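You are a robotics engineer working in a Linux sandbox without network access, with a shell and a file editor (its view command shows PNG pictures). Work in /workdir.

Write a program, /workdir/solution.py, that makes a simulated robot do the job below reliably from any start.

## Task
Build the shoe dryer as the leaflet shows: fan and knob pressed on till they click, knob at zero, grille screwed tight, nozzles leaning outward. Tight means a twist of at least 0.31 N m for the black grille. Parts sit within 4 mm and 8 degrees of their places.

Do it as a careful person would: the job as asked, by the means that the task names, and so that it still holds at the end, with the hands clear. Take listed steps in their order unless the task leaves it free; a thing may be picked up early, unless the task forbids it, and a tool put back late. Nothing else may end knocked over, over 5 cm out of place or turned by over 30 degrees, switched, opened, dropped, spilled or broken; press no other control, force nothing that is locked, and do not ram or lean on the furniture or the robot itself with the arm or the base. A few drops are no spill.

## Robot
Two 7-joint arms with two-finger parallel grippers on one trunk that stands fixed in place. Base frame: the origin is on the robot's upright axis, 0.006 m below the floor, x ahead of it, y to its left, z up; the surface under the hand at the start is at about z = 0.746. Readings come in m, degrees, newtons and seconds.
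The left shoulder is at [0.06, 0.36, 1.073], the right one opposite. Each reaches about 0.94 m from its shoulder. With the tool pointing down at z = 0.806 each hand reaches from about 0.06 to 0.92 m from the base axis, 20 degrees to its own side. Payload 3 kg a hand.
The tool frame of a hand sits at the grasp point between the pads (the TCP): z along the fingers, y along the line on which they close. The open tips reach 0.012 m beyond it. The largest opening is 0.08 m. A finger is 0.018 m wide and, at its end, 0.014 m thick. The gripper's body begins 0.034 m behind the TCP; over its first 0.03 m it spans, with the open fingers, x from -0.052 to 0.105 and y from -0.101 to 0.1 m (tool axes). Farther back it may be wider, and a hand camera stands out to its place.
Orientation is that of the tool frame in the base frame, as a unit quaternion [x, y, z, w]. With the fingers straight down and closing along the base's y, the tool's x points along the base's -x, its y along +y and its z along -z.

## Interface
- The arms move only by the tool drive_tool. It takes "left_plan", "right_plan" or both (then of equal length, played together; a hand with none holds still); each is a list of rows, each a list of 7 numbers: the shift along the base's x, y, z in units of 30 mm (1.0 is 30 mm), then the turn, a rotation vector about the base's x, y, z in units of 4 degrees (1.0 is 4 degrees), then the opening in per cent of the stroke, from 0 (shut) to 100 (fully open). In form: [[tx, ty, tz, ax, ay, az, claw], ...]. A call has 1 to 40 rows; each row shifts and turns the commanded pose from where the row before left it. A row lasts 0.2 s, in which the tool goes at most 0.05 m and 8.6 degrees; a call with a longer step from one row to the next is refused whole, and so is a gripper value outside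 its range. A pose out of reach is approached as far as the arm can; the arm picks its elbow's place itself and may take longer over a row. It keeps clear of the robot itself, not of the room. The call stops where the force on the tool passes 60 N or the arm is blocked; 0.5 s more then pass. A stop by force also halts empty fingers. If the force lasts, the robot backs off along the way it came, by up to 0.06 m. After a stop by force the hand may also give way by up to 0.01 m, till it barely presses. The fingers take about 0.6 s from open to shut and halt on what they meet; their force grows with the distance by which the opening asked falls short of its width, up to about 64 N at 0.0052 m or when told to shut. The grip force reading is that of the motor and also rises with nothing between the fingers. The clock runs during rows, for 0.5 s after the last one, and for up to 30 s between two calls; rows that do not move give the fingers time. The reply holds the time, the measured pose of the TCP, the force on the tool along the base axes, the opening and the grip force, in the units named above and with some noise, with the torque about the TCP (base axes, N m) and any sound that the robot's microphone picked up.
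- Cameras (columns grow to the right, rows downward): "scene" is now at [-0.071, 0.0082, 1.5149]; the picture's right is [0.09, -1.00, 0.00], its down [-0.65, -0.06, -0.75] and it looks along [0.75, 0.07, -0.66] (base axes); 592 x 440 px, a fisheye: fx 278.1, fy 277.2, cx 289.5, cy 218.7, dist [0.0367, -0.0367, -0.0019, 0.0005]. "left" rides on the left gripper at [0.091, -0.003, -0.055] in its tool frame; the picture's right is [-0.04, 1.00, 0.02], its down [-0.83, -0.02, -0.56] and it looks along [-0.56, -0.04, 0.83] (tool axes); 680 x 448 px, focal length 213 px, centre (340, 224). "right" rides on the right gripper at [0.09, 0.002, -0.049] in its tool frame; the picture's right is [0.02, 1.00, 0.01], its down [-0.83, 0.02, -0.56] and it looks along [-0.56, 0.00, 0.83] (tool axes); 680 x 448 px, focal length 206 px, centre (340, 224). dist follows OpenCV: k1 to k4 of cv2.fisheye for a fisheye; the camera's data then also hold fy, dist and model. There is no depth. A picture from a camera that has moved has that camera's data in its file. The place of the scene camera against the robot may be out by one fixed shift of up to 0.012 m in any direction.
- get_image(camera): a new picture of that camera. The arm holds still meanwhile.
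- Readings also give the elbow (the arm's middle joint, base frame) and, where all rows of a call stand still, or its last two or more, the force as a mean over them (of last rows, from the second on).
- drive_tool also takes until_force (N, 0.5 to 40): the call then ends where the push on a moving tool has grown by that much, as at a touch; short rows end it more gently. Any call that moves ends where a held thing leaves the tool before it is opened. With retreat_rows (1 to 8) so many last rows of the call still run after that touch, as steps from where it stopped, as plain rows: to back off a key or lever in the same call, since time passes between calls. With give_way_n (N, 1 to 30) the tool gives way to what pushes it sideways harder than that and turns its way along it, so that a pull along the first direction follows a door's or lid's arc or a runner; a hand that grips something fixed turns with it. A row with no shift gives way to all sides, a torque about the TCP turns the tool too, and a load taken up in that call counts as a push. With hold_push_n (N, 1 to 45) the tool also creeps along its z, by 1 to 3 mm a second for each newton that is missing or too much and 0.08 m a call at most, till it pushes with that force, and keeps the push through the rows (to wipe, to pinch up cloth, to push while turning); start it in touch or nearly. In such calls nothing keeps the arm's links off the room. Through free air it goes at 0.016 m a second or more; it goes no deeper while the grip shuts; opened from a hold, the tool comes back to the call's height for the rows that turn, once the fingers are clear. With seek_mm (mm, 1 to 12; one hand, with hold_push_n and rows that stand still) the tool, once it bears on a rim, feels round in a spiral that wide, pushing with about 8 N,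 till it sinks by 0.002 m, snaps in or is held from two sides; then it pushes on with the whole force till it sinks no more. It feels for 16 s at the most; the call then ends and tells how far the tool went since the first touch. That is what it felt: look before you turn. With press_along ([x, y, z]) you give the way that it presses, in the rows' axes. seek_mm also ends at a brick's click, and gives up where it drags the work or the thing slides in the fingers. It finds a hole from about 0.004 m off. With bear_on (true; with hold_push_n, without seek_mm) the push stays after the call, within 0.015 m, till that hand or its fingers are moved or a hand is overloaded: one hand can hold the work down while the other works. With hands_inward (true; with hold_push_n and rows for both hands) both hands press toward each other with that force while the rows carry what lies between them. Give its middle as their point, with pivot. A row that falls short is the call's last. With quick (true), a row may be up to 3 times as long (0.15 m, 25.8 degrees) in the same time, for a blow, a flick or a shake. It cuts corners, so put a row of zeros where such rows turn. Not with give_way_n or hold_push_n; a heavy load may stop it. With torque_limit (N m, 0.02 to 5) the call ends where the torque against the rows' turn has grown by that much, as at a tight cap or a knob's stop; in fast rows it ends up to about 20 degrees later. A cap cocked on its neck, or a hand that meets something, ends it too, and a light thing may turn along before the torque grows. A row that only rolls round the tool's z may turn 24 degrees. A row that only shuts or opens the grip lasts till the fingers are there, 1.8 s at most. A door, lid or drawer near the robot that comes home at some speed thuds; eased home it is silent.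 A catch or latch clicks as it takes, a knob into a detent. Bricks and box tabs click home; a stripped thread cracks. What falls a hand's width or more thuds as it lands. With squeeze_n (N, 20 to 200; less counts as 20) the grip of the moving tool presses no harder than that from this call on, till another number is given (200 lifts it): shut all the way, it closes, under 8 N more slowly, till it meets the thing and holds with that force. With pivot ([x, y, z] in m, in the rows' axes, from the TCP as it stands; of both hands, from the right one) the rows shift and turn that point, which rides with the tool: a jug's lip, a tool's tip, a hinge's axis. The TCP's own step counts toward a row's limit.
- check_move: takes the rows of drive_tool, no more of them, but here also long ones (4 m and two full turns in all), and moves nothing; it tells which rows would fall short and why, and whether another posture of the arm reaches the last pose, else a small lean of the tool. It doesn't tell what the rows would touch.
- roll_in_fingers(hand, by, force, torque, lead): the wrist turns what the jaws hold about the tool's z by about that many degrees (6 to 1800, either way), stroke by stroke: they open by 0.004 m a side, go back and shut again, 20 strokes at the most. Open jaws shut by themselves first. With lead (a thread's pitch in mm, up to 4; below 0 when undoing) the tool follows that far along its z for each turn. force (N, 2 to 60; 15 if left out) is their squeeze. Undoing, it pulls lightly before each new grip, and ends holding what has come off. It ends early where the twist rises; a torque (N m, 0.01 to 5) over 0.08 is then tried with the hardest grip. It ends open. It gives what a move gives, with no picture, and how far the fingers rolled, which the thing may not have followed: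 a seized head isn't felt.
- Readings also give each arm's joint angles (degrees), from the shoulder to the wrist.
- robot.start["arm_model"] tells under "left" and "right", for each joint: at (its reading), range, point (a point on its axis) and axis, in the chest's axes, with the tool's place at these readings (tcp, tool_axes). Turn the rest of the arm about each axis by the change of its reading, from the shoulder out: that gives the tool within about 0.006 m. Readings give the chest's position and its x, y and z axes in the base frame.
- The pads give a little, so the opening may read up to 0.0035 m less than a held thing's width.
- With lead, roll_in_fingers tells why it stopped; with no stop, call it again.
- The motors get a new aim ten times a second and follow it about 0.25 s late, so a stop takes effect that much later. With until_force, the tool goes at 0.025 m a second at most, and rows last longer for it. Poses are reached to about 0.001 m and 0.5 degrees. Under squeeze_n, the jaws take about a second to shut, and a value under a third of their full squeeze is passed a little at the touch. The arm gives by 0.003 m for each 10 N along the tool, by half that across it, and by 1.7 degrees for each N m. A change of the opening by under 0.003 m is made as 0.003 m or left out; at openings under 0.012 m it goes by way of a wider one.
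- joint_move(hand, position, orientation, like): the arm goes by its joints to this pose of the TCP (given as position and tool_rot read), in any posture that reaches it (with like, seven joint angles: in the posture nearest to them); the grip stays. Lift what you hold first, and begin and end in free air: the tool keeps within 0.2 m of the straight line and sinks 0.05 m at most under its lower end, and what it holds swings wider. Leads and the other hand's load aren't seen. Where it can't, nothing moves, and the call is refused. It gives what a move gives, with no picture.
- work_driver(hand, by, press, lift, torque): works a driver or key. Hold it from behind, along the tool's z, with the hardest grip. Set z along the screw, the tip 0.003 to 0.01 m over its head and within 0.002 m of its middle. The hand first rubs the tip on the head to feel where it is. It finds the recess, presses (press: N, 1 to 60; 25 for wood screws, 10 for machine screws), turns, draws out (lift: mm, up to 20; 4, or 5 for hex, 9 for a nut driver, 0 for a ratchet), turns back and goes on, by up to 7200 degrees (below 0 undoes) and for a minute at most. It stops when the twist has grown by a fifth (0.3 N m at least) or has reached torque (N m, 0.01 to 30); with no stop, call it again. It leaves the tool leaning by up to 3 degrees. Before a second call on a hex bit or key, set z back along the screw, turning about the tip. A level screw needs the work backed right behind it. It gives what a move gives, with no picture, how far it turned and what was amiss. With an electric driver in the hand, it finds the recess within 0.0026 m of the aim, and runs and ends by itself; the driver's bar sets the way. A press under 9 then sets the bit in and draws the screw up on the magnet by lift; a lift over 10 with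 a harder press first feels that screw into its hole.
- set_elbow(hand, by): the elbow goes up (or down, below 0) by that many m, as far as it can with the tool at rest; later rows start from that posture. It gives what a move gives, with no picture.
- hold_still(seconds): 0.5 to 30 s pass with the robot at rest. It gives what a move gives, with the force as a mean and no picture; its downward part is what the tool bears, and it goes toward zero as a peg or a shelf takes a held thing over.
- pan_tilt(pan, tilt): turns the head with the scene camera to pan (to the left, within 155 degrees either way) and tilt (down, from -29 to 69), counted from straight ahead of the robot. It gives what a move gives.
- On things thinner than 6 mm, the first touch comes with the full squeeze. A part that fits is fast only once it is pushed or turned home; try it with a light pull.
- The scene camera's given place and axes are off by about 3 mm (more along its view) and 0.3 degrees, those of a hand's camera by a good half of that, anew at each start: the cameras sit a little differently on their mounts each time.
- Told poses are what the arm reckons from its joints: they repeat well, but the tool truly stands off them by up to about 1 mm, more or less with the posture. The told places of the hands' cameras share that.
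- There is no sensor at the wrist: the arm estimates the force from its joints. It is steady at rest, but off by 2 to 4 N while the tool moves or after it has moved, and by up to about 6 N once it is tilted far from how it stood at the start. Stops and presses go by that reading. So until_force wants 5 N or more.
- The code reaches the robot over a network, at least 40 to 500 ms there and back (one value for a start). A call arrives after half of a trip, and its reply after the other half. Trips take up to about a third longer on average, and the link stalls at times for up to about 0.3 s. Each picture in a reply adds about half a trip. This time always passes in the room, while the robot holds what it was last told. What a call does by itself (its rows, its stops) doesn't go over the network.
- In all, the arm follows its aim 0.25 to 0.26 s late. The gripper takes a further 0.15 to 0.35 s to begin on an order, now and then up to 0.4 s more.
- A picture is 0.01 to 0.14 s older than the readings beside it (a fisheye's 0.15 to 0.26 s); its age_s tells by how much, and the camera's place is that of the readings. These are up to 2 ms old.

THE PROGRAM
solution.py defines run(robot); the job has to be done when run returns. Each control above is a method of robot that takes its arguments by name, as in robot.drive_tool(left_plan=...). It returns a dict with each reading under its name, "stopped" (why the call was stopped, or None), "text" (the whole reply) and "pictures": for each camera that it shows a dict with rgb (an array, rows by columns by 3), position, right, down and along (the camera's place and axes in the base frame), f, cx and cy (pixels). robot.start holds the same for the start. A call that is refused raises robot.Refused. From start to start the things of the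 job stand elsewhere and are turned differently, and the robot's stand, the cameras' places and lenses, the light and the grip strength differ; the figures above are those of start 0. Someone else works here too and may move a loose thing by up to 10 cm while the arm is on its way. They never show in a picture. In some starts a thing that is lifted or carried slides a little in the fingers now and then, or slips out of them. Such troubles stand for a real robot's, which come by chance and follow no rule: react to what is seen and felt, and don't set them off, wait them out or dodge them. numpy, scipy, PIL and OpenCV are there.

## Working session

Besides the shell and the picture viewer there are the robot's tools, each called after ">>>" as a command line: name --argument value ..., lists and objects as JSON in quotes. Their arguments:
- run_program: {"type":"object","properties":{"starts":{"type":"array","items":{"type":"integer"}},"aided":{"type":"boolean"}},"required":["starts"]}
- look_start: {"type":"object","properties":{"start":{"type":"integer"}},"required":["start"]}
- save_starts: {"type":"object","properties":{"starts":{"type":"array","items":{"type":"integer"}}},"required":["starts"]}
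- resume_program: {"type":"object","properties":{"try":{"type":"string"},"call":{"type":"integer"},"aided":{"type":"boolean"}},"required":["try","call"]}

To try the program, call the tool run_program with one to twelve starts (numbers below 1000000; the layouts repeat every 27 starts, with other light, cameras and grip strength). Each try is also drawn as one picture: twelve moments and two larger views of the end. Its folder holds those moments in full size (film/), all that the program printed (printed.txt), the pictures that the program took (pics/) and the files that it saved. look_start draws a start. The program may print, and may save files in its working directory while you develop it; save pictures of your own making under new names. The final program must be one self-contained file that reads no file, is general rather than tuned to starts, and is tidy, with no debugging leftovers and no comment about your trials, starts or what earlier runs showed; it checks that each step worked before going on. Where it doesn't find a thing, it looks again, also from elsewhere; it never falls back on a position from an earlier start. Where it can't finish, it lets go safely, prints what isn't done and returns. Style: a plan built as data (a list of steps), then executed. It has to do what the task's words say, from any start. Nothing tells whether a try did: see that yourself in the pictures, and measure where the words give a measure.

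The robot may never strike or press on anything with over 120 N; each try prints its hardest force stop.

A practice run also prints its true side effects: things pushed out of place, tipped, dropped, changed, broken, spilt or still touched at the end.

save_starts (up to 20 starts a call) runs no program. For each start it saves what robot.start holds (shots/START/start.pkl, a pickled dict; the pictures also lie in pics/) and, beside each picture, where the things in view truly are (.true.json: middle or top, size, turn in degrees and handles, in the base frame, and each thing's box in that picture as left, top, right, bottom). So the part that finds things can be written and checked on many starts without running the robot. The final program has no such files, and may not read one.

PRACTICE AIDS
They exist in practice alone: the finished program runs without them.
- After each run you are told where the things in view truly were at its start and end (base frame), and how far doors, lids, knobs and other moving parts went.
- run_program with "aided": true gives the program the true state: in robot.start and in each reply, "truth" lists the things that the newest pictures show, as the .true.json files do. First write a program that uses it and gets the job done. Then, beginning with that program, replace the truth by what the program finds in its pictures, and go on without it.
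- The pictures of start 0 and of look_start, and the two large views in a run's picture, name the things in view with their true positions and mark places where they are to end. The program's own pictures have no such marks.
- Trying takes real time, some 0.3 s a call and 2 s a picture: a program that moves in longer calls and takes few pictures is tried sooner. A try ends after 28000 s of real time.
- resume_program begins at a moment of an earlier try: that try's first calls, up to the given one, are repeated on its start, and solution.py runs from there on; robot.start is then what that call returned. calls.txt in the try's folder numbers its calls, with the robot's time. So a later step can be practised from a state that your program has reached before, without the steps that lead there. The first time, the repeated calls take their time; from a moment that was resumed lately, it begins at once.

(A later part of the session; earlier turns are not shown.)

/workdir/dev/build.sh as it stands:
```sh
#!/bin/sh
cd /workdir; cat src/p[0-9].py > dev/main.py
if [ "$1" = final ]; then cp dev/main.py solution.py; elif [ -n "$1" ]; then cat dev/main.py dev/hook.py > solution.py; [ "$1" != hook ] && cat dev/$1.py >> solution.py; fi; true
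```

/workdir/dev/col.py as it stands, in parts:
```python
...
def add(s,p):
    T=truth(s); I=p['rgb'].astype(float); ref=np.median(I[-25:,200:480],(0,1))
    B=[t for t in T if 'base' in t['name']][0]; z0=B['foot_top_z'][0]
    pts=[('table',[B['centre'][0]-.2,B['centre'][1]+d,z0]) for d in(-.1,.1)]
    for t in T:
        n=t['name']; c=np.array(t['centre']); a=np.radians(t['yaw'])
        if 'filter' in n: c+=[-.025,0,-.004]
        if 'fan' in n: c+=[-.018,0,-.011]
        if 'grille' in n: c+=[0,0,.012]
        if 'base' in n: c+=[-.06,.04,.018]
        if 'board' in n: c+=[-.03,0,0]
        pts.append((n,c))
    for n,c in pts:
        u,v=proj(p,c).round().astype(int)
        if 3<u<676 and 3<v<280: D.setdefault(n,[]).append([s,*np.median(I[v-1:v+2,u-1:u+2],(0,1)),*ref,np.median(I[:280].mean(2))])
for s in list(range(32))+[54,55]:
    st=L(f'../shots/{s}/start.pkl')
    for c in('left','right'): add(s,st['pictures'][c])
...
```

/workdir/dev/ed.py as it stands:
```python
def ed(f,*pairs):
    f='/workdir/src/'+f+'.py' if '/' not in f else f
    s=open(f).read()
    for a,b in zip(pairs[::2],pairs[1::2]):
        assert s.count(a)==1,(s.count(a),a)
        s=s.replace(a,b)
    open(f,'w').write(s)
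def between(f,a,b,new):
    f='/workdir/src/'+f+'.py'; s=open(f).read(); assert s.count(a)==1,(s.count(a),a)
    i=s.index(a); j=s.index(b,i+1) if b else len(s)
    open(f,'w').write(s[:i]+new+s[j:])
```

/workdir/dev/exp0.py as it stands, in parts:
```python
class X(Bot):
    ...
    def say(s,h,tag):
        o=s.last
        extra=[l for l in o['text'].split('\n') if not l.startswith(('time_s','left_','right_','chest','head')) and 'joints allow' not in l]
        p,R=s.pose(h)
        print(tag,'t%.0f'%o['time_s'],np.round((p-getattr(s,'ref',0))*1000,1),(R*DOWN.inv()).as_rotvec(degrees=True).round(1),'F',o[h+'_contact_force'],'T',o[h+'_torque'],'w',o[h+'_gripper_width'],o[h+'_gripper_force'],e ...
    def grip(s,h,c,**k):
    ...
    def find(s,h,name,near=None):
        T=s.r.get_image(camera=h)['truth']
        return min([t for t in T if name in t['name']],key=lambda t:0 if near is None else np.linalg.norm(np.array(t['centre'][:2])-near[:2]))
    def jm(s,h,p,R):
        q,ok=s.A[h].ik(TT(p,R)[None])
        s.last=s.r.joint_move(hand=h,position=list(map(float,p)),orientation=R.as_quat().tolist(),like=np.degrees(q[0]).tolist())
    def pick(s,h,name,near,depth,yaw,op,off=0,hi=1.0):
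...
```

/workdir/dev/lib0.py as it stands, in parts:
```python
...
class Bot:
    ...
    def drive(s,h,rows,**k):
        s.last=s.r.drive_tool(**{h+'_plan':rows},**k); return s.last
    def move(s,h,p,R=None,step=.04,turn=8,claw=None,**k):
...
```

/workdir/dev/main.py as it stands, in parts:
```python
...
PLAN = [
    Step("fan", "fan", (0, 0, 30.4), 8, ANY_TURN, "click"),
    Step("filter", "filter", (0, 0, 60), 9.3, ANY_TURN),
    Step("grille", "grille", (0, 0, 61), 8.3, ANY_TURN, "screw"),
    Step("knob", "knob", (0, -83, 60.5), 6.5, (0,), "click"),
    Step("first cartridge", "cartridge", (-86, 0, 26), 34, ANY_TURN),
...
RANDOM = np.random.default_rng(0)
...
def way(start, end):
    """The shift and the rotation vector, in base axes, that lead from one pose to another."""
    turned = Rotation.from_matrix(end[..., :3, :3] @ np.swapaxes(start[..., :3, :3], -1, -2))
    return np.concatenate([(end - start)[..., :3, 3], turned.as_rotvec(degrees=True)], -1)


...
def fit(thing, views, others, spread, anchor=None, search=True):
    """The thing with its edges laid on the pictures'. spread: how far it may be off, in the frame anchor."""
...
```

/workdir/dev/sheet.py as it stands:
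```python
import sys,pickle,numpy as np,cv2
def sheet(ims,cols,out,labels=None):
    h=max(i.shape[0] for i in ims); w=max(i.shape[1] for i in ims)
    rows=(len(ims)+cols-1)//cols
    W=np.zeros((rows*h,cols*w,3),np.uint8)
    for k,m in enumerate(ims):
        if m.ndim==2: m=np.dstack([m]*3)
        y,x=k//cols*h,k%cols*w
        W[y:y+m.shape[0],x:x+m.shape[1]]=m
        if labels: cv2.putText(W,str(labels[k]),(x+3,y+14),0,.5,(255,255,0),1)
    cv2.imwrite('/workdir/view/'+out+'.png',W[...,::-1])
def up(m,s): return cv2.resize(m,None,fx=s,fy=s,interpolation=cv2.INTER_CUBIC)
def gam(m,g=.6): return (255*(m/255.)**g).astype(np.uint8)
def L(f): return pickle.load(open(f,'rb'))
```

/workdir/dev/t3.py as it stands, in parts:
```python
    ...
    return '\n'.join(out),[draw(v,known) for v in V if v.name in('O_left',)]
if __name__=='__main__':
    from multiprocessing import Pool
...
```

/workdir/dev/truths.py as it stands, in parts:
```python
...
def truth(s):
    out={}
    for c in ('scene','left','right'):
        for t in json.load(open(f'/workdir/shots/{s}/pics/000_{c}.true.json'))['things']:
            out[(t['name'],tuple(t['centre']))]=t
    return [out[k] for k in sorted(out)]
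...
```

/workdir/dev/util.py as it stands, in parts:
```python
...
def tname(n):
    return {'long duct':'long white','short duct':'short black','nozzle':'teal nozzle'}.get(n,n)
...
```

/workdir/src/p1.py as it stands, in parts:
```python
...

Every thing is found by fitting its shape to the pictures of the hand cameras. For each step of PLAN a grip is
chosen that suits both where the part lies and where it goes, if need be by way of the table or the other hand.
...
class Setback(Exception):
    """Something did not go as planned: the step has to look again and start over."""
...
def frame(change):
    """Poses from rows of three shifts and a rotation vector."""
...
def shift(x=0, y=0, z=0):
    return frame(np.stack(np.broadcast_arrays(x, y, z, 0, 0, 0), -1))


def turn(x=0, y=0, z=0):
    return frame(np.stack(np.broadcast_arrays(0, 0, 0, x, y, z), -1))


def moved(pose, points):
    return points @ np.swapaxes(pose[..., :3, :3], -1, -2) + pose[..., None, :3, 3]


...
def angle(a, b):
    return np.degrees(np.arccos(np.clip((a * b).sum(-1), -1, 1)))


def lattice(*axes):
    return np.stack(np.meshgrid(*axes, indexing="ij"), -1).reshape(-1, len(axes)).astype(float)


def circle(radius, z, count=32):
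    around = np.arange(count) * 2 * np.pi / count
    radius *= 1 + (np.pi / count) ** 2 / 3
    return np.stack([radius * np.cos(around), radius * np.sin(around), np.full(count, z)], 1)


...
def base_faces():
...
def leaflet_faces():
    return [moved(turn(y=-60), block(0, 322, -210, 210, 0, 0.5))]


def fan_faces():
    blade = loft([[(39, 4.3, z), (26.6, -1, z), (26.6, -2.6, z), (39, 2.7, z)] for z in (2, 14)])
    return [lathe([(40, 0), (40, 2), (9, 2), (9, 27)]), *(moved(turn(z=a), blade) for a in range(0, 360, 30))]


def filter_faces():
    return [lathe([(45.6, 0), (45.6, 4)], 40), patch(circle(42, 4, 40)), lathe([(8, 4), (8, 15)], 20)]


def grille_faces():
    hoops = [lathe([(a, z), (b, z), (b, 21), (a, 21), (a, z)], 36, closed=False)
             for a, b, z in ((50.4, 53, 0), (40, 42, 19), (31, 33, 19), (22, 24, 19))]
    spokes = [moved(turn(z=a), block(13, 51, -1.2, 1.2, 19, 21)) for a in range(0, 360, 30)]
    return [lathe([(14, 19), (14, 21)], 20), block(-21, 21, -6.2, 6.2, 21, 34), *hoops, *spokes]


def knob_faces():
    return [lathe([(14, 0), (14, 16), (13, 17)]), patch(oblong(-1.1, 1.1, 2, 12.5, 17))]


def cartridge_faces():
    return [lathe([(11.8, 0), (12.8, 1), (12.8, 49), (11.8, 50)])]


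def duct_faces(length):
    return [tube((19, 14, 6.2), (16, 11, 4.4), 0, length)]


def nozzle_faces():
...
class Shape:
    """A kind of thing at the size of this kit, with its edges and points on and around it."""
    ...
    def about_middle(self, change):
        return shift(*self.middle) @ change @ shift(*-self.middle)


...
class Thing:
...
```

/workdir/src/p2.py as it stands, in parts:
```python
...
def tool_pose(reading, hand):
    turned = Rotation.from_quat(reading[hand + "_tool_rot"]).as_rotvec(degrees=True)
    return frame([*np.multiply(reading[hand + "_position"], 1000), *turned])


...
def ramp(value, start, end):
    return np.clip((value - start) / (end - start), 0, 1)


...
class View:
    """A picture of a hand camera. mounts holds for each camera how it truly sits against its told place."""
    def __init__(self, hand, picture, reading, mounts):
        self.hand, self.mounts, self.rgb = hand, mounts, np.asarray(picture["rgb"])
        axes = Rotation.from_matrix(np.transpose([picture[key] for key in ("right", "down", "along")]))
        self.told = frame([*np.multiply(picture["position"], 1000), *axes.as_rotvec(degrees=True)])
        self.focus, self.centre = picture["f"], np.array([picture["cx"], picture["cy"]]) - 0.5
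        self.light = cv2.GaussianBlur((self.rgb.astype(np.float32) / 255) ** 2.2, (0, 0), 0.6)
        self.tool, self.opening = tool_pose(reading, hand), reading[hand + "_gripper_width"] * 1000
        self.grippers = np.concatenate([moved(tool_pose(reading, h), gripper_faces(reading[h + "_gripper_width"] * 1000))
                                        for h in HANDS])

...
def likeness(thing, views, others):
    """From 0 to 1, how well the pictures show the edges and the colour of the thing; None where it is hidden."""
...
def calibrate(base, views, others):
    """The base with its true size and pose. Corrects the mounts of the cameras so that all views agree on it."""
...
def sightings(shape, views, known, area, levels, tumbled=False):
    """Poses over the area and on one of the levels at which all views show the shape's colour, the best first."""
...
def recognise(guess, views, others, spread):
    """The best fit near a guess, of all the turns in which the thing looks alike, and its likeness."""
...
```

```bash
cd /workdir/src; cat > p3.py <<'E'


# ------------------------------------------------------------------------------------------------------ the arms

SIDE = {"left": 1, "right": -1}
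OTHER = {"left": "right", "right": "left"}
DOWN = turn(y=180)
UPPER_ARM, FOREARM, WRIST = (82.5, 0, 316), (-82.5, 0, 384), (-88, 0, 207)
# Joints 1, 2, 4, 5, 6 and 7, all counted right-handed; joint 3 stays at zero. The limits keep clear of singular postures.
LIMITS = {"left": np.array([(-95, -60, 36, -150, 15, -112), (95, 92, 165, 150, 165, 202)]),
          "right": np.array([(-95, -60, 36, -150, 15, -202), (95, 92, 165, 150, 165, 112)])}
# Boxes in the tool frame: a finger from its pad outward; the body, the camera and the wrist.
FINGER = np.array([((-9, 0, -7), (9, 14, 12)), ((-10, 3, -20), (10, 20, -7)), ((-11, 9, -34), (11, 27, -18))])
BODY = np.array([((-21, -101, -60), (21, 101, -34)), ((-31, -102, -100), (31, 102, -55)),
                 ((-52, -17, -78), (-21, 17, -35)), ((21, -10, -100), (76, 10, -48)), ((76, -22, -85), (106, 22, -39)),
                 ((-46, -46, -260), (46, 46, -100))])


def shoulder(hand):
    return np.array([60, 360 * SIDE[hand], 1073])


def links(hand, joints):
    """The frames of the elbow, the wrist and the tool."""
    q = np.moveaxis(joints, -1, 0)
    elbow = shift(*shoulder(hand)) @ turn(z=q[0]) @ turn(y=q[1]) @ shift(*UPPER_ARM)
    wrist = elbow @ turn(y=q[2]) @ shift(*FOREARM)
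    return elbow, wrist, wrist @ turn(z=q[3]) @ turn(y=q[4]) @ shift(*WRIST) @ turn(z=q[5])


def posture(hand, poses):
    """Joint angles that bring the tool to these poses, or as near as may be, and the strain: infinite out of reach."""
    upper, fore, along = norm(UPPER_ARM), norm(FOREARM), poses[..., :3, 2]
    upper_slant, fore_slant = (np.arctan2(link[0], link[2]) for link in (UPPER_ARM, FOREARM))
    low, high = LIMITS[hand]
    flange = poses[..., :3, 3] - WRIST[2] * along - shoulder(hand)
    wrist = flange * 0.87
    for _ in range(12):
        span = norm(wrist, axis=-1)
        bend = np.arccos(np.clip((span ** 2 - upper ** 2 - fore ** 2) / (2 * upper * fore), -1, 0.99))
        swing = np.arctan2(wrist[..., 1], wrist[..., 0])
        lift = np.arccos(wrist[..., 2] / span) - np.arctan2(fore * np.sin(bend), upper + fore * np.cos(bend))
        pitch = lift + bend - fore_slant
        forearm = np.stack([np.sin(pitch) * np.cos(swing), np.sin(pitch) * np.sin(swing), np.cos(pitch)], -1)
        aside = forearm - (forearm * along).sum(-1, keepdims=True) * along
        miss = flange + WRIST[0] * aside / (norm(aside, axis=-1, keepdims=True) + 1e-9) - wrist
        wrist = wrist + 0.8 * miss
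    hinge = np.stack([-np.sin(swing), np.cos(swing), 0 * swing], -1)
    rest = np.stack([np.cross(hinge, forearm), hinge, forearm], -2) @ poses[..., :3, :3]
    joints = np.degrees(np.stack([swing, lift - upper_slant, bend + upper_slant - fore_slant,
                                  np.arctan2(rest[..., 1, 2], rest[..., 0, 2]), np.arccos(np.clip(rest[..., 2, 2], -1, 1)),
                                  np.arctan2(rest[..., 2, 1], -rest[..., 2, 0])], -1))
    middle = (low + high) / 2
    joints = (joints - middle + 180) % 360 - 180 + middle
    room = np.minimum(joints - low, high - joints)
    strain = (ramp(room, 25, 0) ** 2).sum(-1) + 0.002 * abs(joints[..., 5]) + 0.003 * abs(joints[..., 3])
    return joints, np.where((room.min(-1) > 0) & (norm(miss, axis=-1) < 1), strain, np.inf)


def box_points(boxes, spacing):
    points = []
    for low, high in boxes:
        grid = lattice(*(np.linspace(a, b, int(np.ceil((b - a) / spacing)) + 1) for a, b in zip(low, high)))
        points.append(grid[((grid == low) | (grid == high)).sum(1) > 1])
    return np.concatenate(points)


FINGER_POINTS, BODY_POINTS = box_points(FINGER, 10), box_points(BODY, 22)


def finger_points(opening):
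    one = FINGER_POINTS + np.multiply.outer(opening, (0, 0.5, 0))[..., None, :]
    return np.concatenate([one, one * (1, -1, 1)], -2)


def gaps_to_gripper(points, opening):
    """How near points in the tool frame come to the fingers and to the rest of the gripper."""
    def gap(boxes, spots):
        return np.min([np.maximum(low - spots, spots - high).max(-1).min(-1) for low, high in boxes], 0)

    folded = points.copy()
    folded[..., 1] = abs(points[..., 1]) - opening / 2
    return gap(FINGER, folded), gap(BODY, points)


class Terrain:
    """The height of the table and of the things on it, as maps widened by several margins."""
    CORNER, CELL, SIZE = np.array([0, -900]), 2, (700, 1000)

    def __init__(self, things, table):
        heights = np.full(self.SIZE, table, np.float32)
        for thing in things:
            points = moved(thing.pose, thing.shape.skin)
            np.maximum.at(heights, self.cells(points), points[:, 2])
        self.maps = {margin: cv2.dilate(heights, cv2.getStructuringElement(cv2.MORPH_ELLIPSE, (margin + 1,) * 2))
                     for margin in (2, 6, 12, 24)}
        self.maps[60] = cv2.dilate(self.maps[24], np.ones((31, 31)))

    def cells(self, points):
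        return tuple(np.clip(((points[..., k] - self.CORNER[k]) / self.CELL).astype(int), 0, self.SIZE[k] - 1) for k in (0, 1))

    def headroom(self, points, margin):
        return (points[..., 2] - self.maps[margin][self.cells(points)]).min(-1)

    def arm_headroom(self, hand, joints):
        elbow, wrist, _ = (link[..., None, :3, 3] for link in links(hand, joints))
        return self.headroom(wrist + np.linspace(0, 1, 9)[:, None] * (elbow - wrist), 60) - 65

    def cost(self, hand, poses, openings):
        """How awkward it is for the hand to stand at these poses with open fingers; infinite where it can't."""
        joints, cost = posture(hand, poses)
        for some in np.array_split(np.flatnonzero(cost < np.inf), len(poses) // 2000 + 1):
            if len(some):
                fingers, body = moved(poses[some], finger_points(openings[some])), moved(poses[some], BODY_POINTS)
                free = ((self.headroom(fingers, 2) > 0.5) & (self.headroom(body, 6) > 3)
                        & (self.arm_headroom(hand, joints[some]) > 0))
                tight = (1.5 * ramp(self.headroom(fingers, 6), 2, 0) + 0.5 * ramp(self.headroom(fingers, 12), 2, 0)
                         + ramp(self.headroom(body, 12), 12, 3) + 0.5 * ramp(self.headroom(body, 24), 15, 3))
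                cost[some] += np.where(free, tight, np.inf)
        return cost

    def path(self, hand, start, goal, points):
        """Tool poses along which the joints go evenly, lifted to carry the points of the tool frame over everything."""
        first, last = posture(hand, np.array([start, goal]))[0]
        joints = np.linspace(first, last, int(max(abs(last - first) / (2, 2, 2, 5, 5, 8))) + 2)
        poses = links(hand, joints)[2]
        poses[0], poses[-1] = start, goal
        height = poses[:, 2, 3]
        lack = np.maximum(25 - self.headroom(moved(poses, points), 24), 10 - self.arm_headroom(hand, joints))
        needed = cv2.dilate(height + np.maximum(lack, 0), np.ones((3, 1)))[:, 0]
        needed = np.minimum(np.maximum.accumulate(needed), np.maximum.accumulate(needed[::-1])[::-1])
        return within_reach(hand, shift(z=needed - height) @ poses)


def within_reach(hand, poses):
    """The poses, drawn in toward the shoulder where the arm is too short."""
    return links(hand, posture(hand, poses)[0])[2]


# ---------------------------------------------------------------------------------------------- grips and routes

class Grips:
    """All the ways to hold a shape: the tool's pose in the shape's frame, the width held and how poor a hold it is."""
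    SLACK = 9

    def __init__(self, shape):
        found = []
        for place, width, beyond, turns, poorness in shape.kind.holds:
            for vector, tilt in product(turns, (0, *range(-170, -9, 10), *range(10, 181, 10))):
                pose = shift(*np.multiply(place, shape.scale)) @ turn(*vector) @ turn(y=180 + tilt) @ shift(z=beyond - 12)
                fingers, body = gaps_to_gripper(moved(inv(pose), shape.skin[:1500]), width * shape.scale + 3)
                if fingers > -1 and body > 3 and (abs(tilt) < 45 or tilt % 20 == 0 or abs(tilt) in (70, 90, 110)):
                    lean = angle(pose[:3, 2], DOWN[:3, 2])
                    found.append((pose, width * shape.scale, poorness, (lean / 30) ** 2 + lean / 60 + max(0, pose[2, 0])))
        self.poses, self.widths, self.poorness, self.askew = map(np.array, zip(*found))
        self.openings = self.widths + self.SLACK
        self.shape, self.clashes = shape, {}

    def costs(self, places, terrain, allowed):
        """The cost of each grip for each hand with the shape at each of these poses, where allowed(hand, tools)."""
        tools = np.asarray(places)[:, None] @ self.poses
        costs = np.full((len(places), 2, len(self.poses)), np.inf)
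        for k, hand in enumerate(HANDS):
            place, grip = np.nonzero(allowed(hand, tools))
            costs[place, k, grip] = terrain.cost(hand, tools[place, grip], self.openings[grip])
        return costs

    def clash(self, taken):
        """For each grip, how much it is in the way of the other hand at the grip taken."""
        if taken not in self.clashes:
            others = inv(self.poses[taken]) @ self.poses
            tips, knuckles = gaps_to_gripper(moved(others, finger_points(self.openings)), self.openings[taken])
            bodies = np.min([knuckles, *gaps_to_gripper(moved(others, BODY_POINTS), self.openings[taken])], 0)
            self.clashes[taken] = np.where((tips > 6) & (bodies > 15), ramp(tips, 20, 6) + 2 * ramp(bodies, 45, 15), np.inf)
        return self.clashes[taken]


def from_above(hand, tools):
    return (tools[..., 2, 2] < -0.25) & (abs(tools[..., 2, 1]) < 0.7)


def from_own_side(hand, tools):
    return (SIDE[hand] * tools[..., 1, 2] < -0.35) & (tools[..., 2, 2] < 0.1) & (tools[..., 0, 2] > -0.3)


@dataclass(frozen=True)
class Move:
    action: str        # pick, set_down, hand_over or insert
    hand: str
    grip: int
    place: np.ndarray  # the part's pose


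class Router:
    """Works back from a part's seats to the cheapest chain of moves that brings a loose part there."""

    def __init__(self, grips, seats, terrain):
        self.grips, self.terrain = grips, terrain
        costs = grips.costs(seats, terrain, from_above) + grips.askew + grips.poorness
        self.cost = costs.min(0)
        self.chain = {(h, g): [Move("insert", HANDS[h], g, seats[s])] for (h, g), s in np.ndenumerate(costs.argmin(0))}

    def by_table(self, places, costs):
        """Yields the cost and the chain for each grip from which the part can be set down and picked anew."""
        onward = (costs + self.cost).reshape(len(places), -1).min(1)
        total = costs + onward[:, None, None] + 0.3 * self.grips.askew + 4
        for (h, g), p in np.ndenumerate(total.argmin(0)):
            yield h, g, total[p, h, g], [Move("set_down", HANDS[h], g, places[p])]

    def by_air(self, places, costs):
        """Yields the cost and the chain for each grip from which the other hand can take the part."""
        for taker, hand in enumerate(HANDS):
            onward = costs[:, taker] + self.cost[taker]
            for taken in np.argsort(onward.min(0))[:40]:
                total = costs[:, 1 - taker] + onward[:, taken, None] + self.grips.clash(taken) + 5
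                for g in np.flatnonzero(total.min(0) < np.inf):
                    p = total[:, g].argmin()
                    yield 1 - taker, g, total[p, g], [Move("hand_over", hand, taken, places[p]), *self.chain[taker, taken]]

    def extend(self, table, air):
        """Allows one more change of grip, at the given places and costs on the table and in the air."""
        for h, g, cost, chain in [*self.by_table(*table), *self.by_air(*air)]:
            if cost + self.grips.poorness[g] < self.cost[h, g]:
                self.cost[h, g], self.chain[h, g] = cost + self.grips.poorness[g], chain

    def route(self, parts, picks, on_table, in_air):
        """The part to take, of those with the costs picks, and its moves; None where there is no way."""
        stations = None
        for limit in (6, 14, np.inf):
            total = picks + self.cost
            if total.min() < limit:
                p, h, g = np.unravel_index(total.argmin(), total.shape)
                return parts[p], [Move("pick", HANDS[h], g, parts[p].pose), *self.chain[h, g]]
            stations = stations or [(places, self.grips.costs(places, self.terrain, allowed))
                                    for places, allowed in ((on_table, from_above), (in_air, from_own_side))]
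            self.extend(*stations)
        return None
E
cd ../dev; python - <<'E'
from ed import *
between('p1','@dataclass(frozen=True)\nclass Kind','class Shape','''@dataclass(frozen=True)
class Kind:
    """A thing at its nominal size. Turns are rotation vectors."""
    colour: str
    faces: list
    rests: tuple = ((0, 0, 0),)  # the turns in which it lies on a table
    alike: tuple = ()            # turns that leave its outline much the same
    marks: tuple = ()            # light points, dark points and the turns that they alone tell apart
    holds: tuple = ()            # middle of the hold, width, how far the fingertips pass it, turns of the jaws, poorness
    swing: float = 180           # how far it may stand turned, either way
    reversible: bool = False     # whether either end may go in


def spun(*angles):
    return tuple((0, 0, a) for a in angles)


def duct_kind(colour, length):
    places = ((length - 18, 12, 0), (18, 12, 0), (length - 12, 6, 0.4), (12, 6, 0.4), (length / 2, 6, 0.3))
    return Kind(colour, duct_faces(length), (UPRIGHT, (90, 0, 0), (0, 90, 0)), spun(45, 90, 135), reversible=True,
                holds=tuple(((0, 0, z), width, beyond, spun(a, a + 180), poorness + a / 400)
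                            for (z, beyond, poorness), (width, a) in product(places, ((28, 0), (38, 90)))))


UPRIGHT, OVERTURNED = (0, 0, 0), (180, 0, 0)
ACROSS, ALL_ROUND = spun(0, 180), spun(*range(0, 360, 30))
LABELS = np.concatenate([lattice((-3, -1, 1, 3), (-2, 0, 2), 60) + at for at in ((0, -63, 0), (-27, -81, 0), (27, -81, 0))])
POINTER = lattice(0, range(4, 12), 17)
KINDS = {
    "base": Kind("grey", base_faces(), alike=spun(90), marks=(LABELS, LABELS * (1, -1, 1), spun(180))),
    "leaflet": Kind("paper", leaflet_faces(), swing=30),
    "nozzle": Kind("teal", nozzle_faces(), (UPRIGHT, UPRIGHT, (0, -131, 0), (0, 103, 0), (90, 0, 0), (-90, 0, 0)),
                   holds=(((25, 0, 76), 46, 12, ACROSS, 0), ((31, 0, 83), 46, 5, ACROSS, 1), ((17, 0, 65), 45, 7, ACROSS, 0.7),
                          ((0.5, 0, 28), 35.4, 12, ACROSS, 0), ((0, 0, 12), 35, 8, ACROSS, 0.5),
                          ((0, 0, 12), 45, 8, spun(90, 270), 0.5))),
    "filter": Kind("blue", filter_faces(), holds=(((0, 0, 11), 16, 4.5, ALL_ROUND, 0),)),
    "knob": Kind("orange", knob_faces(), marks=(POINTER, POINTER * (1, -1, 1), spun(*range(10, 360, 10))),
                 holds=(((0, 0, 11), 28, 6, ALL_ROUND, 0),)),
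    "fan": Kind("white", fan_faces(), holds=(((0, 0, 21.5), 18, 5.5, ALL_ROUND, 0),)),
    "long duct": duct_kind("white", 140),
    "grille": Kind("black", grille_faces(), (UPRIGHT, OVERTURNED), spun(30, 60, 90, 120, 150),
                   holds=(((0, 0, 29), 12.4, 5.5, ACROSS, 0),)),
    "short duct": duct_kind("black", 80),
    "cartridge": Kind("yellow", cartridge_faces(), (UPRIGHT, (90, 0, 0)), marks=(circle(2, 50), circle(7, 50), (OVERTURNED,)),
                      holds=tuple(((0, 0, z), 25.6, 6, ALL_ROUND, 0) for z in (43, 8))),
}


''')
E
cd ../src; cat > p4.py <<'E'


# ----------------------------------------------------------------------------------------------------- the robot

class Rig:
    """The robot's controls in terms of poses."""

    def __init__(self, robot):
        self.robot, self.reading = robot, robot.start
        self.mounts = {hand: np.eye(4) for hand in HANDS}
        self.asked = {hand: self.opening(hand) for hand in HANDS}
        self.clicked = False

    def call(self, control, **arguments):
        try:
            reply = getattr(self.robot, control)(**arguments)
        except self.robot.Refused as refusal:
            raise Setback(f"{control} was refused: {refusal}") from refusal
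        self.reading = {**self.reading, **reply}
        heard = reply["text"].partition("heard:")[2].partition("\n")[0]
        self.clicked |= "snap" in heard or "click" in heard
        return reply

    def pose(self, hand):
        return tool_pose(self.reading, hand)

    def opening(self, hand):
        return self.reading[hand + "_gripper_width"] * 1000

    def force(self, hand):
        return np.array(self.reading[hand + "_contact_force"])

    def look(self, hand):
        return View(hand, self.call("get_image", camera=hand)["pictures"][hand], self.reading, self.mounts)

    def play(self, hand, changes, **options):
        """Drives the tool by rows of shifts and turns. Returns why it was stopped, if it was."""
        claw = min(100.0, self.asked[hand] / 0.8)
        rows = [[*map(float, change / np.repeat((30, 4), 3)), float(claw)] for change in changes]
        for first in range(0, len(rows), 40):
            stopped = self.call("drive_tool", **{hand + "_plan": rows[first:first + 40]}, **options)["stopped"]
            if stopped:
                return stopped
        return None

    def drive(self, hand, *poses, pace=40, **options):
        """Drives the tool through the poses at so many mm a row."""
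        poses = np.array([self.pose(hand), *poses])
        legs = way(poses[:-1], poses[1:])
        times = np.cumsum([0, *np.maximum(norm(legs[:, :3], axis=1) / pace, norm(legs[:, 3:], axis=1) / 8) + 1e-6])
        at = np.interp(np.linspace(0, times[-1], int(times[-1]) + 2), times, np.arange(len(poses)))
        leg = np.minimum(at.astype(int), len(legs) - 1)
        part = legs[leg] * (at - leg)[:, None]
        stops = turn(*part[:, 3:].T) @ poses[leg]
        stops[:, :3, 3] = poses[leg, :3, 3] + part[:, :3]
        return self.play(hand, way(stops[:-1], stops[1:]), **options)

    def reach(self, hand, pose, pace=20, within=0.3):
        """Goes straight to a pose through free air, and makes up for what the arm falls short of it."""
        for _ in range(3):
            miss = way(self.pose(hand), pose)
            if norm(miss * np.repeat((1, 1.5), 3)) < within:
                return
            stopped = self.drive(hand, pose, pace=pace)
            if stopped and norm(way(self.pose(hand), pose)) > 4 + within:
                raise Setback(f"the {hand} arm stopped: {stopped}")

    def lower(self, hand, pose, force=6):
        """Goes down to a pose till the tool touches something. Returns how far above the pose it stands."""
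        self.drive(hand, pose, pace=5, until_force=force)
        return self.pose(hand)[2, 3] - pose[2, 3]

    def push(self, hand, force, rows=3, **options):
        return self.play(hand, np.zeros((rows, 6)), hold_push_n=force, press_along=[0, 0, -1], **options)

    def grip(self, hand, opening):
        self.asked[hand] = opening
        self.play(hand, np.zeros((1, 6)))

    def travel(self, hand, goal, terrain, load=()):
        """Goes up, over the terrain and down to the goal. load: points of what the hand holds, in the tool frame."""
        points = np.concatenate([finger_points(self.opening(hand)), finger_points(self.asked[hand]), BODY_POINTS, *load])
        path = terrain.path(hand, self.pose(hand), goal, points)
        if terrain.headroom(moved(self.pose(hand), points), 24) < 10:
            self.drive(hand, path[0], pace=25)
        if self.drive(hand, *path) and norm(way(self.pose(hand), path[-1])) > 15:
            joints = posture(hand, path[-1])[0] * np.where(hand == "left", (-1, 1, 1, -1, 1, -1), 1)
            self.call("joint_move", hand=hand, position=(path[-1, :3, 3] / 1000).tolist(),
                      orientation=Rotation.from_matrix(goal[:3, :3]).as_quat().tolist(), like=np.insert(joints, 2, 0).tolist())
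        self.reach(hand, within_reach(hand, goal), pace=30, within=2)


# -------------------------------------------------------------------------------------------- what is on the table

BOARD = 8           # the thickness of the boards that most parts stand on
SURE = 0.33         # the likeness from which a thing counts as seen
# Where a hand looks at first: from the base ahead and to its own side, the tool's turn and tilt, and its distance.
SURVEY = ((0, 30, 70, 15, 230), (-20, 0, -20, -25, 230), (0, 60, -125, 0, 220),
          (20, 330, -85, 12, 290), (20, 330, 0, 15, 290), (40, 330, 60, 0, 280))


class Scene:
    """Finds the base, the leaflet and the parts, and keeps track of them."""

    def __init__(self, rig):
        self.rig, self.base, self.leaflet = rig, None, None
        self.table, self.home = 741.0, None
        self.shapes, self.loose, self.seated = {}, [], {}

    def fitted(self, name):
        return Thing(self.seated[name].shape, self.base.pose @ self.seated[name].pose)

    def things(self, *without):
        everything = [self.base, self.leaflet, *self.loose, *(self.fitted(n) for n in self.seated if n not in without)]
        return [thing for thing in everything if thing and thing not in without]

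    def terrain(self, *without):
        return Terrain(self.things(*without), self.table)

    def seat(self, step, about=0):
        return self.base.pose @ shift(*np.multiply(step.seat, self.base.shape.scale)) @ turn(z=about)

    def missing(self):
        wanted = [step.kind for step in PLAN if step.name not in self.seated]
        return [kind for kind in KINDS for _ in range(wanted.count(kind) - sum(t.shape.name == kind for t in self.loose))]

    def fly(self, hand, pose):
        """Takes an empty hand to a pose, high enough for things that have not been found."""
        self.rig.travel(hand, pose, Terrain(self.things(), self.table + 150))

    def park(self, hand):
        pose = shift(340, 330 * SIDE[hand], 1090) @ DOWN
        if norm(way(self.rig.pose(hand), pose)) > 30:
            self.fly(hand, pose)

    def look_at(self, hand, x, y, about, tilt, distance):
        """A picture of a spot on the table from as near to the given viewpoint as the hand can get."""
        self.park(OTHER[hand])
        pose = shift(x, y, self.table) @ turn(z=about) @ turn(y=180 - tilt) @ shift(z=-distance)
        inward = (shoulder(hand) - pose[:3, 3]) * (1, 1, 0)
        steps = lattice(np.linspace(-0.2, 0.6, 41), range(0, 200, 20))
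        poses = shift(*(steps[:, :1] * inward + steps[:, 1:] * (0, 0, 1)).T) @ pose
        cost = posture(hand, poses)[1] + abs(steps) @ (15, 0.02)
        points = moved(poses, np.concatenate([finger_points(80), BODY_POINTS]))
        self.rig.asked[hand] = 80
        self.fly(hand, poses[np.argmin(np.where(self.terrain().headroom(points, 24) > 30, cost, np.inf))])
        return self.rig.look(hand)

    def search(self, shape, views, area, levels, spread=(3, 3, 3, 4, 4, 10), tumbled=False):
        """The thing of this shape, not yet known, that the views show best; None if they show none."""
        known, found = self.things(), [(0, None)]
        for guess in sightings(shape, views, known, area, levels, tumbled)[:4]:
            found.append(recognise(guess, views, known, spread))
        score, thing = max(found, key=lambda pair: pair[0])
        return thing if score > SURE * (0.7 if shape.name in ("grille", "base") else 1) else None

    def overview(self):
        """Finds the base and the leaflet roughly, from high above the near side of the table."""
        for hand in HANDS:
            self.rig.drive(hand, shift(z=max(0, 1100 - self.rig.pose(hand)[2, 3])) @ self.rig.pose(hand))
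        for ahead, aside in ((480, 220), (540, 300), (430, 170), (520, 180)):
            for hand in HANDS:
                self.fly(hand, shift(ahead, aside * SIDE[hand], 1130) @ turn(y=168))
            views, self.base, self.leaflet = [self.rig.look(hand) for hand in HANDS], None, None
            base = self.search(Shape("base", 0.96), views, ((350, 1000), (-500, 600)), [self.table], (8, 8, 6, 0, 0, 8))
            if base:
                self.base = calibrate(base, views, [])
                self.table = self.base.pose[2, 3]
                self.leaflet = self.search(Shape("leaflet", 1), views, ((600, 1300), (-600, 900)), [self.table + 4],
                                           (20, 20, 3, 0.3, 0.3, 6))
            if self.leaflet:
                return
        if not self.base:
            raise Setback("the base is not to be seen")

    def survey(self):
        """Looks over the whole table, measures the base and the cameras, and finds the parts."""
        self.loose = []
        self.overview()
        x, y, _ = self.base.middle
        self.home = self.base.middle if self.home is None else self.home
        views = [self.look_at(hand, x + ahead, y + aside * SIDE[hand], about * SIDE[hand], tilt, distance)
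                 for hand in HANDS for ahead, aside, about, tilt, distance in SURVEY]
        self.base = calibrate(self.base, views, [])
        if any((likeness(self.base, [view], []) or 1) < 0.15 for view in views):
            raise Setback("the pictures do not agree on the base")
        self.shapes = {kind: Shape(kind, self.base.shape.scale) for kind in KINDS}
        self.table = self.base.pose[2, 3]
        self.find_missing(views, ((x - 350, x + 400), (y - 650, y + 650)))
        self.base = calibrate(self.base, views, self.loose)
        self.table = self.base.pose[2, 3]

    def find_missing(self, views, area, anyhow=False):
        """Adds the parts that the views show; anyhow: also those that lie askew or on the base."""
        levels = [self.table, self.table + BOARD, self.table + 60 * self.base.shape.scale][:2 + anyhow]
        for tumbled in (False, True)[:1 + anyhow]:
            for kind in self.missing():
                thing = self.search(self.shapes[kind], views, area, levels, tumbled=tumbled)
                if thing:
                    self.loose.append(thing)

    def look_around(self, spot, anyhow=False):
        """Looks at a spot from three sides and brings up to date what is known of the things around it."""
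        x, y = spot[:2]
        hand = "left" if y > 0 else "right"
        first = RANDOM.uniform(-105, -65)
        views = [self.look_at(hand, x, y, (first + about) * SIDE[hand], 12, 280) for about in (0, 75, 150)]
        area = ((x - 250, x + 250), (y - 250, y + 250))
        if norm(self.base.middle[:2] - (x, y)) < 250:
            self.find_base(views)
            for name in list(self.seated):
                thing, others = self.fitted(name), self.things(name)
                score = likeness(fit(thing, views, others, (2, 2, 2, 1, 1, 5)), views, others)
                if score is not None and score < 0.4 * SURE and name not in ("fan", "filter", "grille"):
                    del self.seated[name]
        for thing in [t for t in self.loose if norm(t.middle[:2] - (x, y)) < 200]:
            others = self.things(thing)
            again = fit(thing, views, others, (2, 2, 1, 1, 1, 4))
            score = likeness(again, views, others)
            if score is not None and score < SURE:
                self.loose.remove(thing)
            elif score is not None:
                thing.pose = again.pose
        self.find_missing(views, area, anyhow)

    def find_base(self, views):
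        """Finds the base where it was, or else nearby."""
        x, y, _ = self.base.middle
        if not self.follow_base(views):
            before, seated = self.base, self.seated
            self.base, self.seated = None, {}
            found = self.search(before.shape, views, ((x - 150, x + 150), (y - 150, y + 150)), [self.table + 3], (8, 8, 1, 0, 0, 8))
            self.base, self.seated = found or before, seated

    def follow_base(self, views):
        """Corrects the pose of the base by a little. False where the views don't show it there."""
        others = self.things(self.base)
        base = fit(self.base, views, others, (3, 3, 0.4, 0.03, 0.03, 2))
        score = likeness(base, views, others)
        if score is not None and score > 0.7 * SURE:
            self.base.pose = base.pose
        return score is None or score > 0.7 * SURE


# ------------------------------------------------------------------------------------------------------- the job

class Job:
    """Carries out the steps of the plan."""

    def __init__(self, robot):
        self.rig = Rig(robot)
        self.scene = Scene(self.rig)
        self.grips, self.done = {}, set()
        self.holder = None   # the hand that holds a part
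        self.held = None     # that part, with its pose in the tool frame
        self.concern = None  # the spot to look at after a setback

    def run(self):
        setbacks = dict.fromkeys(PLAN, 0)
        for step in iter(self.next_step, None):
            try:
                self.prepare(step, setbacks[step])
                self.carry_out(step)
            except Setback as setback:
                print(f"{step.name}: {setback}")
                setbacks[step] += 1
                if setbacks[step] > 9:
                    return

    def next_step(self):
        self.done &= set(self.scene.seated)
        return next((step for step in PLAN if step.name not in self.done), None)

    def withdraw(self):
        for action in (self.let_go, *(lambda hand=hand: self.scene.park(hand) for hand in HANDS)):
            try:
                action()
            except Setback as setback:
                print(f"withdrawing: {setback}")

    def prepare(self, step, setbacks):
        """Frees the hands and makes sure that the step's part is known."""
        scene = self.scene
        self.let_go()
        if not scene.shapes:
            scene.survey()
        if self.concern is not None:
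            scene.look_around(self.concern, anyhow=setbacks > 0)
            self.concern = None
        for ahead, aside in ((0, -300), (0, 300), (0, 0), (-200, -200), (-200, 200), (150, -450), (0, 500)):
            if step.name in scene.seated or step.kind not in scene.missing():
                break
            scene.look_around(scene.home + (ahead, aside, 0), anyhow=True)

    def carry_out(self, step):
        for _ in range(4):
            if step.name not in self.scene.seated:
                part, moves = self.route(step)
                for move in moves:
                    getattr(self, move.action)(step, move, part)
        if step.name not in self.scene.seated:
            raise Setback("the part was set down too often")
        if step.finish == "click" and not self.rig.clicked:
            self.press(step)
        if step.finish == "screw":
            self.screw(step)
        self.done.add(step.name)
        self.concern, self.rig.clicked = None, False

    def route(self, step):
        scene, shape = self.scene, self.scene.shapes[step.kind]
        parts = [thing for thing in scene.loose if thing.shape is shape]
        if not parts:
            raise Setback("the part is not to be seen")
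        grips = self.grips[step.kind] = self.grips.get(step.kind) or Grips(shape)
        seats = scene.seat(step, step.turns)
        if shape.kind.reversible:
            seats = np.concatenate([seats, seats @ shape.about_middle(turn(*OVERTURNED))])
        picks = np.concatenate([grips.costs([part.pose], Terrain(scene.things(part), min(part.foot, scene.table + BOARD)), from_above)
                                for part in parts])
        turns = Rotation.random(400, random_state=RANDOM).as_rotvec(degrees=True)
        in_air = shift(450, np.clip(scene.home[1] / 2, -50, 120), scene.table + 210) @ turn(*turns.T) @ shift(*-shape.middle)
        found = Router(grips, seats, scene.terrain()).route(parts, picks, self.free_places(shape, [UPRIGHT]), in_air)
        if not found:
            raise Setback("no hand can bring the part to its seat")
        return found

    def free_places(self, shape, rests):
        """Poses in which the shape rests on the bare table in front of the base."""
        scene, terrain = self.scene, self.scene.terrain()
        spots = lattice((-200, -230, -260), (0, -40, 40, -80, 80), 0) + (*scene.home[:2], scene.table)
        spots = spots[np.argsort(-terrain.headroom(spots[:, None], 60), kind="stable")[:9:4]]
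        turned = (turn(z=np.arange(0, 360, 30))[:, None] @ turn(*np.transpose(rests))).reshape(-1, 4, 4) @ shift(*-shape.middle)
        turned = shift(z=-moved(turned, shape.corners)[..., 2].min(1)) @ turned
        return (shift(*spots.T)[:, None] @ turned).reshape(-1, 4, 4)

    @property
    def carried(self):
        return Thing(self.held.shape, self.rig.pose(self.holder) @ self.held.pose)

    def carry(self, place):
        """Takes the held part to a pose in free air."""
        try:
            self.rig.travel(self.holder, place @ inv(self.held.pose), self.scene.terrain(),
                            [moved(self.held.pose, self.held.shape.skin[:400])])
        finally:
            self.check_hold()

    def check_hold(self):
        self.concern = self.carried.middle
        if self.rig.opening(self.holder) < 5:
            self.holder = self.held = None
            raise Setback("the part has left the fingers")

    def follow_held(self, view):
        """Measures how the part sits in the fingers."""
        self.check_hold()
        part, tool = self.carried, self.rig.pose(self.holder)
        fits = [fit(part, [view], [], spread, tool) for spread in ((1, 0.5, 1, 0.5, 1.5, 0.7), (4, 0.7, 4, 1, 7, 1))]
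        scores = [(likeness(thing, [view], []) or 0) - 0.03 * k for k, thing in enumerate(fits)]
        if max(scores) < 0.5 * SURE:
            raise Setback("the part does not sit in the fingers as it should")
        self.held.pose = inv(tool) @ fits[np.argmax(scores)].pose

    def follow_loose(self, part, views):
        others = self.scene.things(part)
        again = fit(part, views, others, (2.5, 2.5, 0.6, 0.5, 0.5, 4))
        score = likeness(again, views[-1:], others)
        if score is not None and score < 0.75 * SURE:
            raise Setback("the part is not where it was")
        part.pose = again.pose

    def close_on(self, hand, part, width):
        self.rig.grip(hand, 0)
        if not -5 < self.rig.opening(hand) - width < 3:
            self.rig.grip(hand, width + Grips.SLACK)
            raise Setback("the fingers did not close on the part")
        self.holder, self.held = hand, Thing(part.shape, inv(self.rig.pose(hand)) @ part.pose)

    def pick(self, step, move, part):
        rig, scene, hand, grips = self.rig, self.scene, move.hand, self.grips[step.kind]
        grip, opening = grips.poses[move.grip], grips.openings[move.grip]
        self.concern = part.middle
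        scene.park(OTHER[hand])
        rig.asked[hand] = opening
        top = moved(part.pose, part.shape.corners)[:, 2].max()
        rig.travel(hand, shift(z=top + 35 - (part.pose @ grip)[2, 3]) @ part.pose @ grip, scene.terrain())
        views = [rig.look(hand)]
        self.follow_loose(part, views)
        rig.reach(hand, within_reach(hand, shift(z=top + 18 - (part.pose @ grip)[2, 3]) @ part.pose @ grip))
        if rig.lower(hand, part.pose @ grip) > 2 and rig.lower(hand, part.pose @ grip) > 2:
            raise Setback("the fingers met something on the way down")
        self.follow_loose(part, views + [rig.look(hand)])
        rig.reach(hand, part.pose @ grip, pace=5, within=0.8)
        self.close_on(hand, part, grips.widths[move.grip])
        scene.loose.remove(part)
        rig.drive(hand, shift(z=20) @ rig.pose(hand), pace=7)
        self.follow_held(rig.look(hand))

    def release(self):
        """Opens the fingers and lifts them off the part. Returns the part."""
        rig, hand, part = self.rig, self.holder, self.carried
        rig.grip(hand, rig.opening(hand) + Grips.SLACK + 1)
        self.holder = self.held = None
        top = moved(part.pose, part.shape.corners)[:, 2].max()
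        rig.drive(hand, within_reach(hand, shift(z=top + 35 - rig.pose(hand)[2, 3]) @ rig.pose(hand)), pace=12)
        return part

    def set_down(self, step, move, part):
        rig, hand = self.rig, move.hand
        self.carry(shift(z=25) @ move.place)
        self.follow_held(rig.look(hand))
        tool = move.place @ inv(self.held.pose)
        rig.reach(hand, shift(z=12) @ tool)
        rig.lower(hand, shift(z=-8) @ tool)
        self.unload(hand)
        self.scene.loose.append(self.release())

    def unload(self, hand):
        self.rig.push(hand, 2)

    def let_go(self):
        """Puts a part that is still held down on the table, in the way that takes the least tipping."""
        if not self.held:
            return
        self.check_hold()
        hand, shape = self.holder, self.held.shape
        places = self.free_places(shape, shape.kind.rests[:3])
        tools = places @ inv(self.held.pose)
        cost = self.scene.terrain().cost(hand, shift(z=3) @ tools, np.full(len(tools), self.rig.opening(hand) + Grips.SLACK))
        place = places[np.argmin(np.minimum(cost, 50) + 5 * tools[:, 2, 2])]
        self.carry(shift(z=30) @ place)
        self.rig.lower(hand, shift(z=-10) @ place @ inv(self.held.pose))
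        self.unload(hand)
        self.release()

    def hand_over(self, step, move, part):
        rig, giver, taker, grips = self.rig, self.holder, move.hand, self.grips[step.kind]
        grip = grips.poses[move.grip]
        self.scene.park(taker)
        self.carry(shift(y=120 * SIDE[giver]) @ move.place)
        self.follow_held(rig.look(giver))
        rig.asked[taker] = grips.openings[move.grip] + 6
        rig.travel(taker, move.place @ grip @ shift(z=-50), self.scene.terrain())
        rig.reach(giver, move.place @ inv(self.held.pose))
        for back in (-25, 0):
            self.check_hold()
            part = fit(self.carried, [rig.look(taker)], [], (1.5, 1.5, 1.5, 1, 1, 1))
            rig.reach(taker, part.pose @ grip @ shift(z=back), pace=8)
        self.close_on(taker, part, grips.widths[move.grip])
        rig.grip(giver, rig.opening(giver) + 16)
        rig.drive(giver, rig.pose(giver) @ shift(z=-55), pace=12)
        for hand in (giver, taker):
            rig.drive(hand, shift(y=80 * SIDE[hand]) @ rig.pose(hand))
        self.scene.park(giver)
        self.follow_held(rig.look(taker))

    def target(self, step, view, local):
        """Where the part has to go, as this view shows it. local: that pose on the base."""
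        scene = self.scene
        others = [self.carried] if self.held else []
        scene.loose += others
        steady = scene.follow_base([view])
        scene.loose = scene.loose[:len(scene.loose) - len(others)]
        if not steady:
            raise Setback("the base is not where it was")
        seat = scene.base.pose @ local
        if step.onto:
            duct = scene.fitted(step.onto)
            seen = fit(duct, [view], others + scene.things(step.onto), (0.4, 0.4, 0.2, 0.6, 0.6, 0.5),
                       shift(*duct.middle[:2], duct.foot))
            seat = seen.pose @ inv(duct.pose) @ seat
        return seat

    def insert(self, step, move, part):
        rig, scene, hand = self.rig, self.scene, move.hand
        local, depth = inv(scene.base.pose) @ move.place, step.depth * part.shape.scale
        self.carry(shift(z=depth + 22) @ move.place)
        for gap in (4, 3):
            view = rig.look(hand)
            self.follow_held(view)
            seat = self.target(step, view, local)
            rig.reach(hand, shift(z=depth + gap) @ seat @ inv(self.held.pose), pace=12)
        rig.clicked = False
        for nudge in ((0, 0), (0, 0), (1.2, 0), (-1.2, 0), (0, 1.2), (0, -1.2), (2.4, 0), (-2.4, 0)):
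            tool = seat @ inv(self.held.pose) @ shift(*nudge)
            rig.reach(hand, shift(z=depth + 3) @ tool, pace=5)
            rig.lower(hand, shift(z=-7) @ tool)
            view = rig.look(hand)
            self.follow_held(view)
            seat = self.target(step, view, local)
            if self.carried.middle[2] - Thing(part.shape, seat).middle[2] < min(4.5, 0.6 * depth):
                break
            rig.drive(hand, shift(z=5) @ rig.pose(hand), pace=5)
        else:
            raise Setback("the part does not go in")
        for force in (15, 30, 45) if step.finish == "click" else ():
            if not rig.clicked:
                rig.push(hand, force, rows=6)
        self.unload(hand)
        part = self.release()
        scene.seated[step.name] = Thing(part.shape, local)

    def press(self, step):
        raise Setback("no click")

    def screw(self, step):
        """Turns the seated part clockwise, half a turn to a grip, till it is tight."""
        rig, scene, grips = self.rig, self.scene, self.grips[step.kind]
        hand = "left" if scene.base.middle[1] > -30 else "right"
        scene.park(OTHER[hand])
        for _ in range(7):
            part = scene.fitted(step.name)
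            tools = part.pose @ turn(z=(0, 180)) @ grips.poses[0]
            joints, strain = posture(hand, tools)
            room = np.where(strain < np.inf, LIMITS[hand][1, 5] - joints[:, 5], 0)
            grip = inv(part.pose) @ tools[room.argmax()]
            rig.asked[hand] = grips.openings[0]
            rig.travel(hand, shift(z=30) @ part.pose @ grip, scene.terrain())
            view = rig.look(hand)
            part.pose = self.target(step, view, scene.seated[step.name].pose)
            part = fit(part, [view], [], (0.3, 0.3, 1.5, 0.1, 0.1, 3))
            rig.reach(hand, shift(z=16) @ part.pose @ grip)
            if rig.lower(hand, part.pose @ grip) > 4:
                raise Setback("the fingers met something on the way down")
            rig.grip(hand, 0)
            rig.push(hand, 20)
            rows = np.tile((0, 0, 0, 0, 0, -2), (int(min(room.max(), 240) / 2), 1))
            stopped = rig.play(hand, rows, hold_push_n=20, torque_limit=0.55)
            scene.seated[step.name].pose = inv(scene.base.pose) @ rig.pose(hand) @ inv(grip)
            self.unload(hand)
            rig.grip(hand, grips.openings[0])
            rig.drive(hand, shift(z=30) @ rig.pose(hand), pace=12)
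            if stopped:
                return
        raise Setback("the thread does not take")


def run(robot):
    job = Job(robot)
    job.run()
    job.withdraw()
    left = [step.name for step in PLAN if step.name not in job.done]
    print("Not done: " + ", ".join(left) if left else "The shoe dryer is built.")
E
cd ../dev; ./build.sh; cat > t5.py <<'E'
from util import *
class R: 
    class Refused(Exception): pass
def scene_of(s):
    R.start=L(f'../shots/{s}/start.pkl'); j=Job(R); sc=j.scene; T=truth(s)
    B=[t for t in T if 'base' in t['name']][0]; k=B['size'][0]/.24; sc.shapes={n:Shape(n,k) for n in KINDS}
    for t in T:
        n=[n for n in KINDS if tname(n) in t['name']]
        if not n: continue
        sh=sc.shapes[n[0]]; r=turn(z=t['yaw'])
        if t['tilt']>45: r=r@(turn(z=180)@turn(y=-131) if n[0]=='nozzle' else turn(x=90))
        th=Thing(sh,shift(*np.array(t['centre'])*1000)@r@shift(*-sh.middle))
        if n[0]=='base': sc.base=th; th.pose[2,3]=sc.table=B['foot_top_z'][0]*1000; sc.home=th.middle
        else: sc.loose.append(th)
    return j
def go(s):
    j=scene_of(s); sc=j.scene; o=f'{s} {sc.home[:2].round()}:'; t0=time.time()
    for st in PLAN:
        o+=' | '+st.kind[:3]
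        try:
            for k in range(4):
                part,moves=j.route(st); sc.loose.remove(part)
                for m in moves: o+=' %s%s%.0f'%(m.action[0],m.hand[0].upper(),angle((m.place@j.grips[st.kind].poses[m.grip])[:3,2],DOWN[:3,2]))
                if m.action=='insert': sc.seated[st.name]=Thing(part.shape,inv(sc.base.pose)@m.place); break
                sc.loose.append(Thing(part.shape,m.place))
        except Setback as e: o+=' FAIL '+str(e)[-9:]
    import re
    return re.sub(r' \| \w+ p.\d i.0','',o)+' %.0fs'%(time.time()-t0)
if __name__=='__main__':
    from multiprocessing import Pool
    for r in Pool(2).imap(go,list(map(int,sys.argv[1:]))): print(r,flush=True)
E
python t5.py 0 9
```

```text
0 [605. 126.]: | fil pL10 iL10 | gri pL10 iL10 | kno pL10 iL10 | car FAIL  its seat | lon pL10 iL10 10s
9 [632. 213.]: | fil pL10 iL10 | lon pL20 iL20 | sho pR10 iR10 | sho pR30 iR60 | noz pL11 hR86 iR10 10s
```

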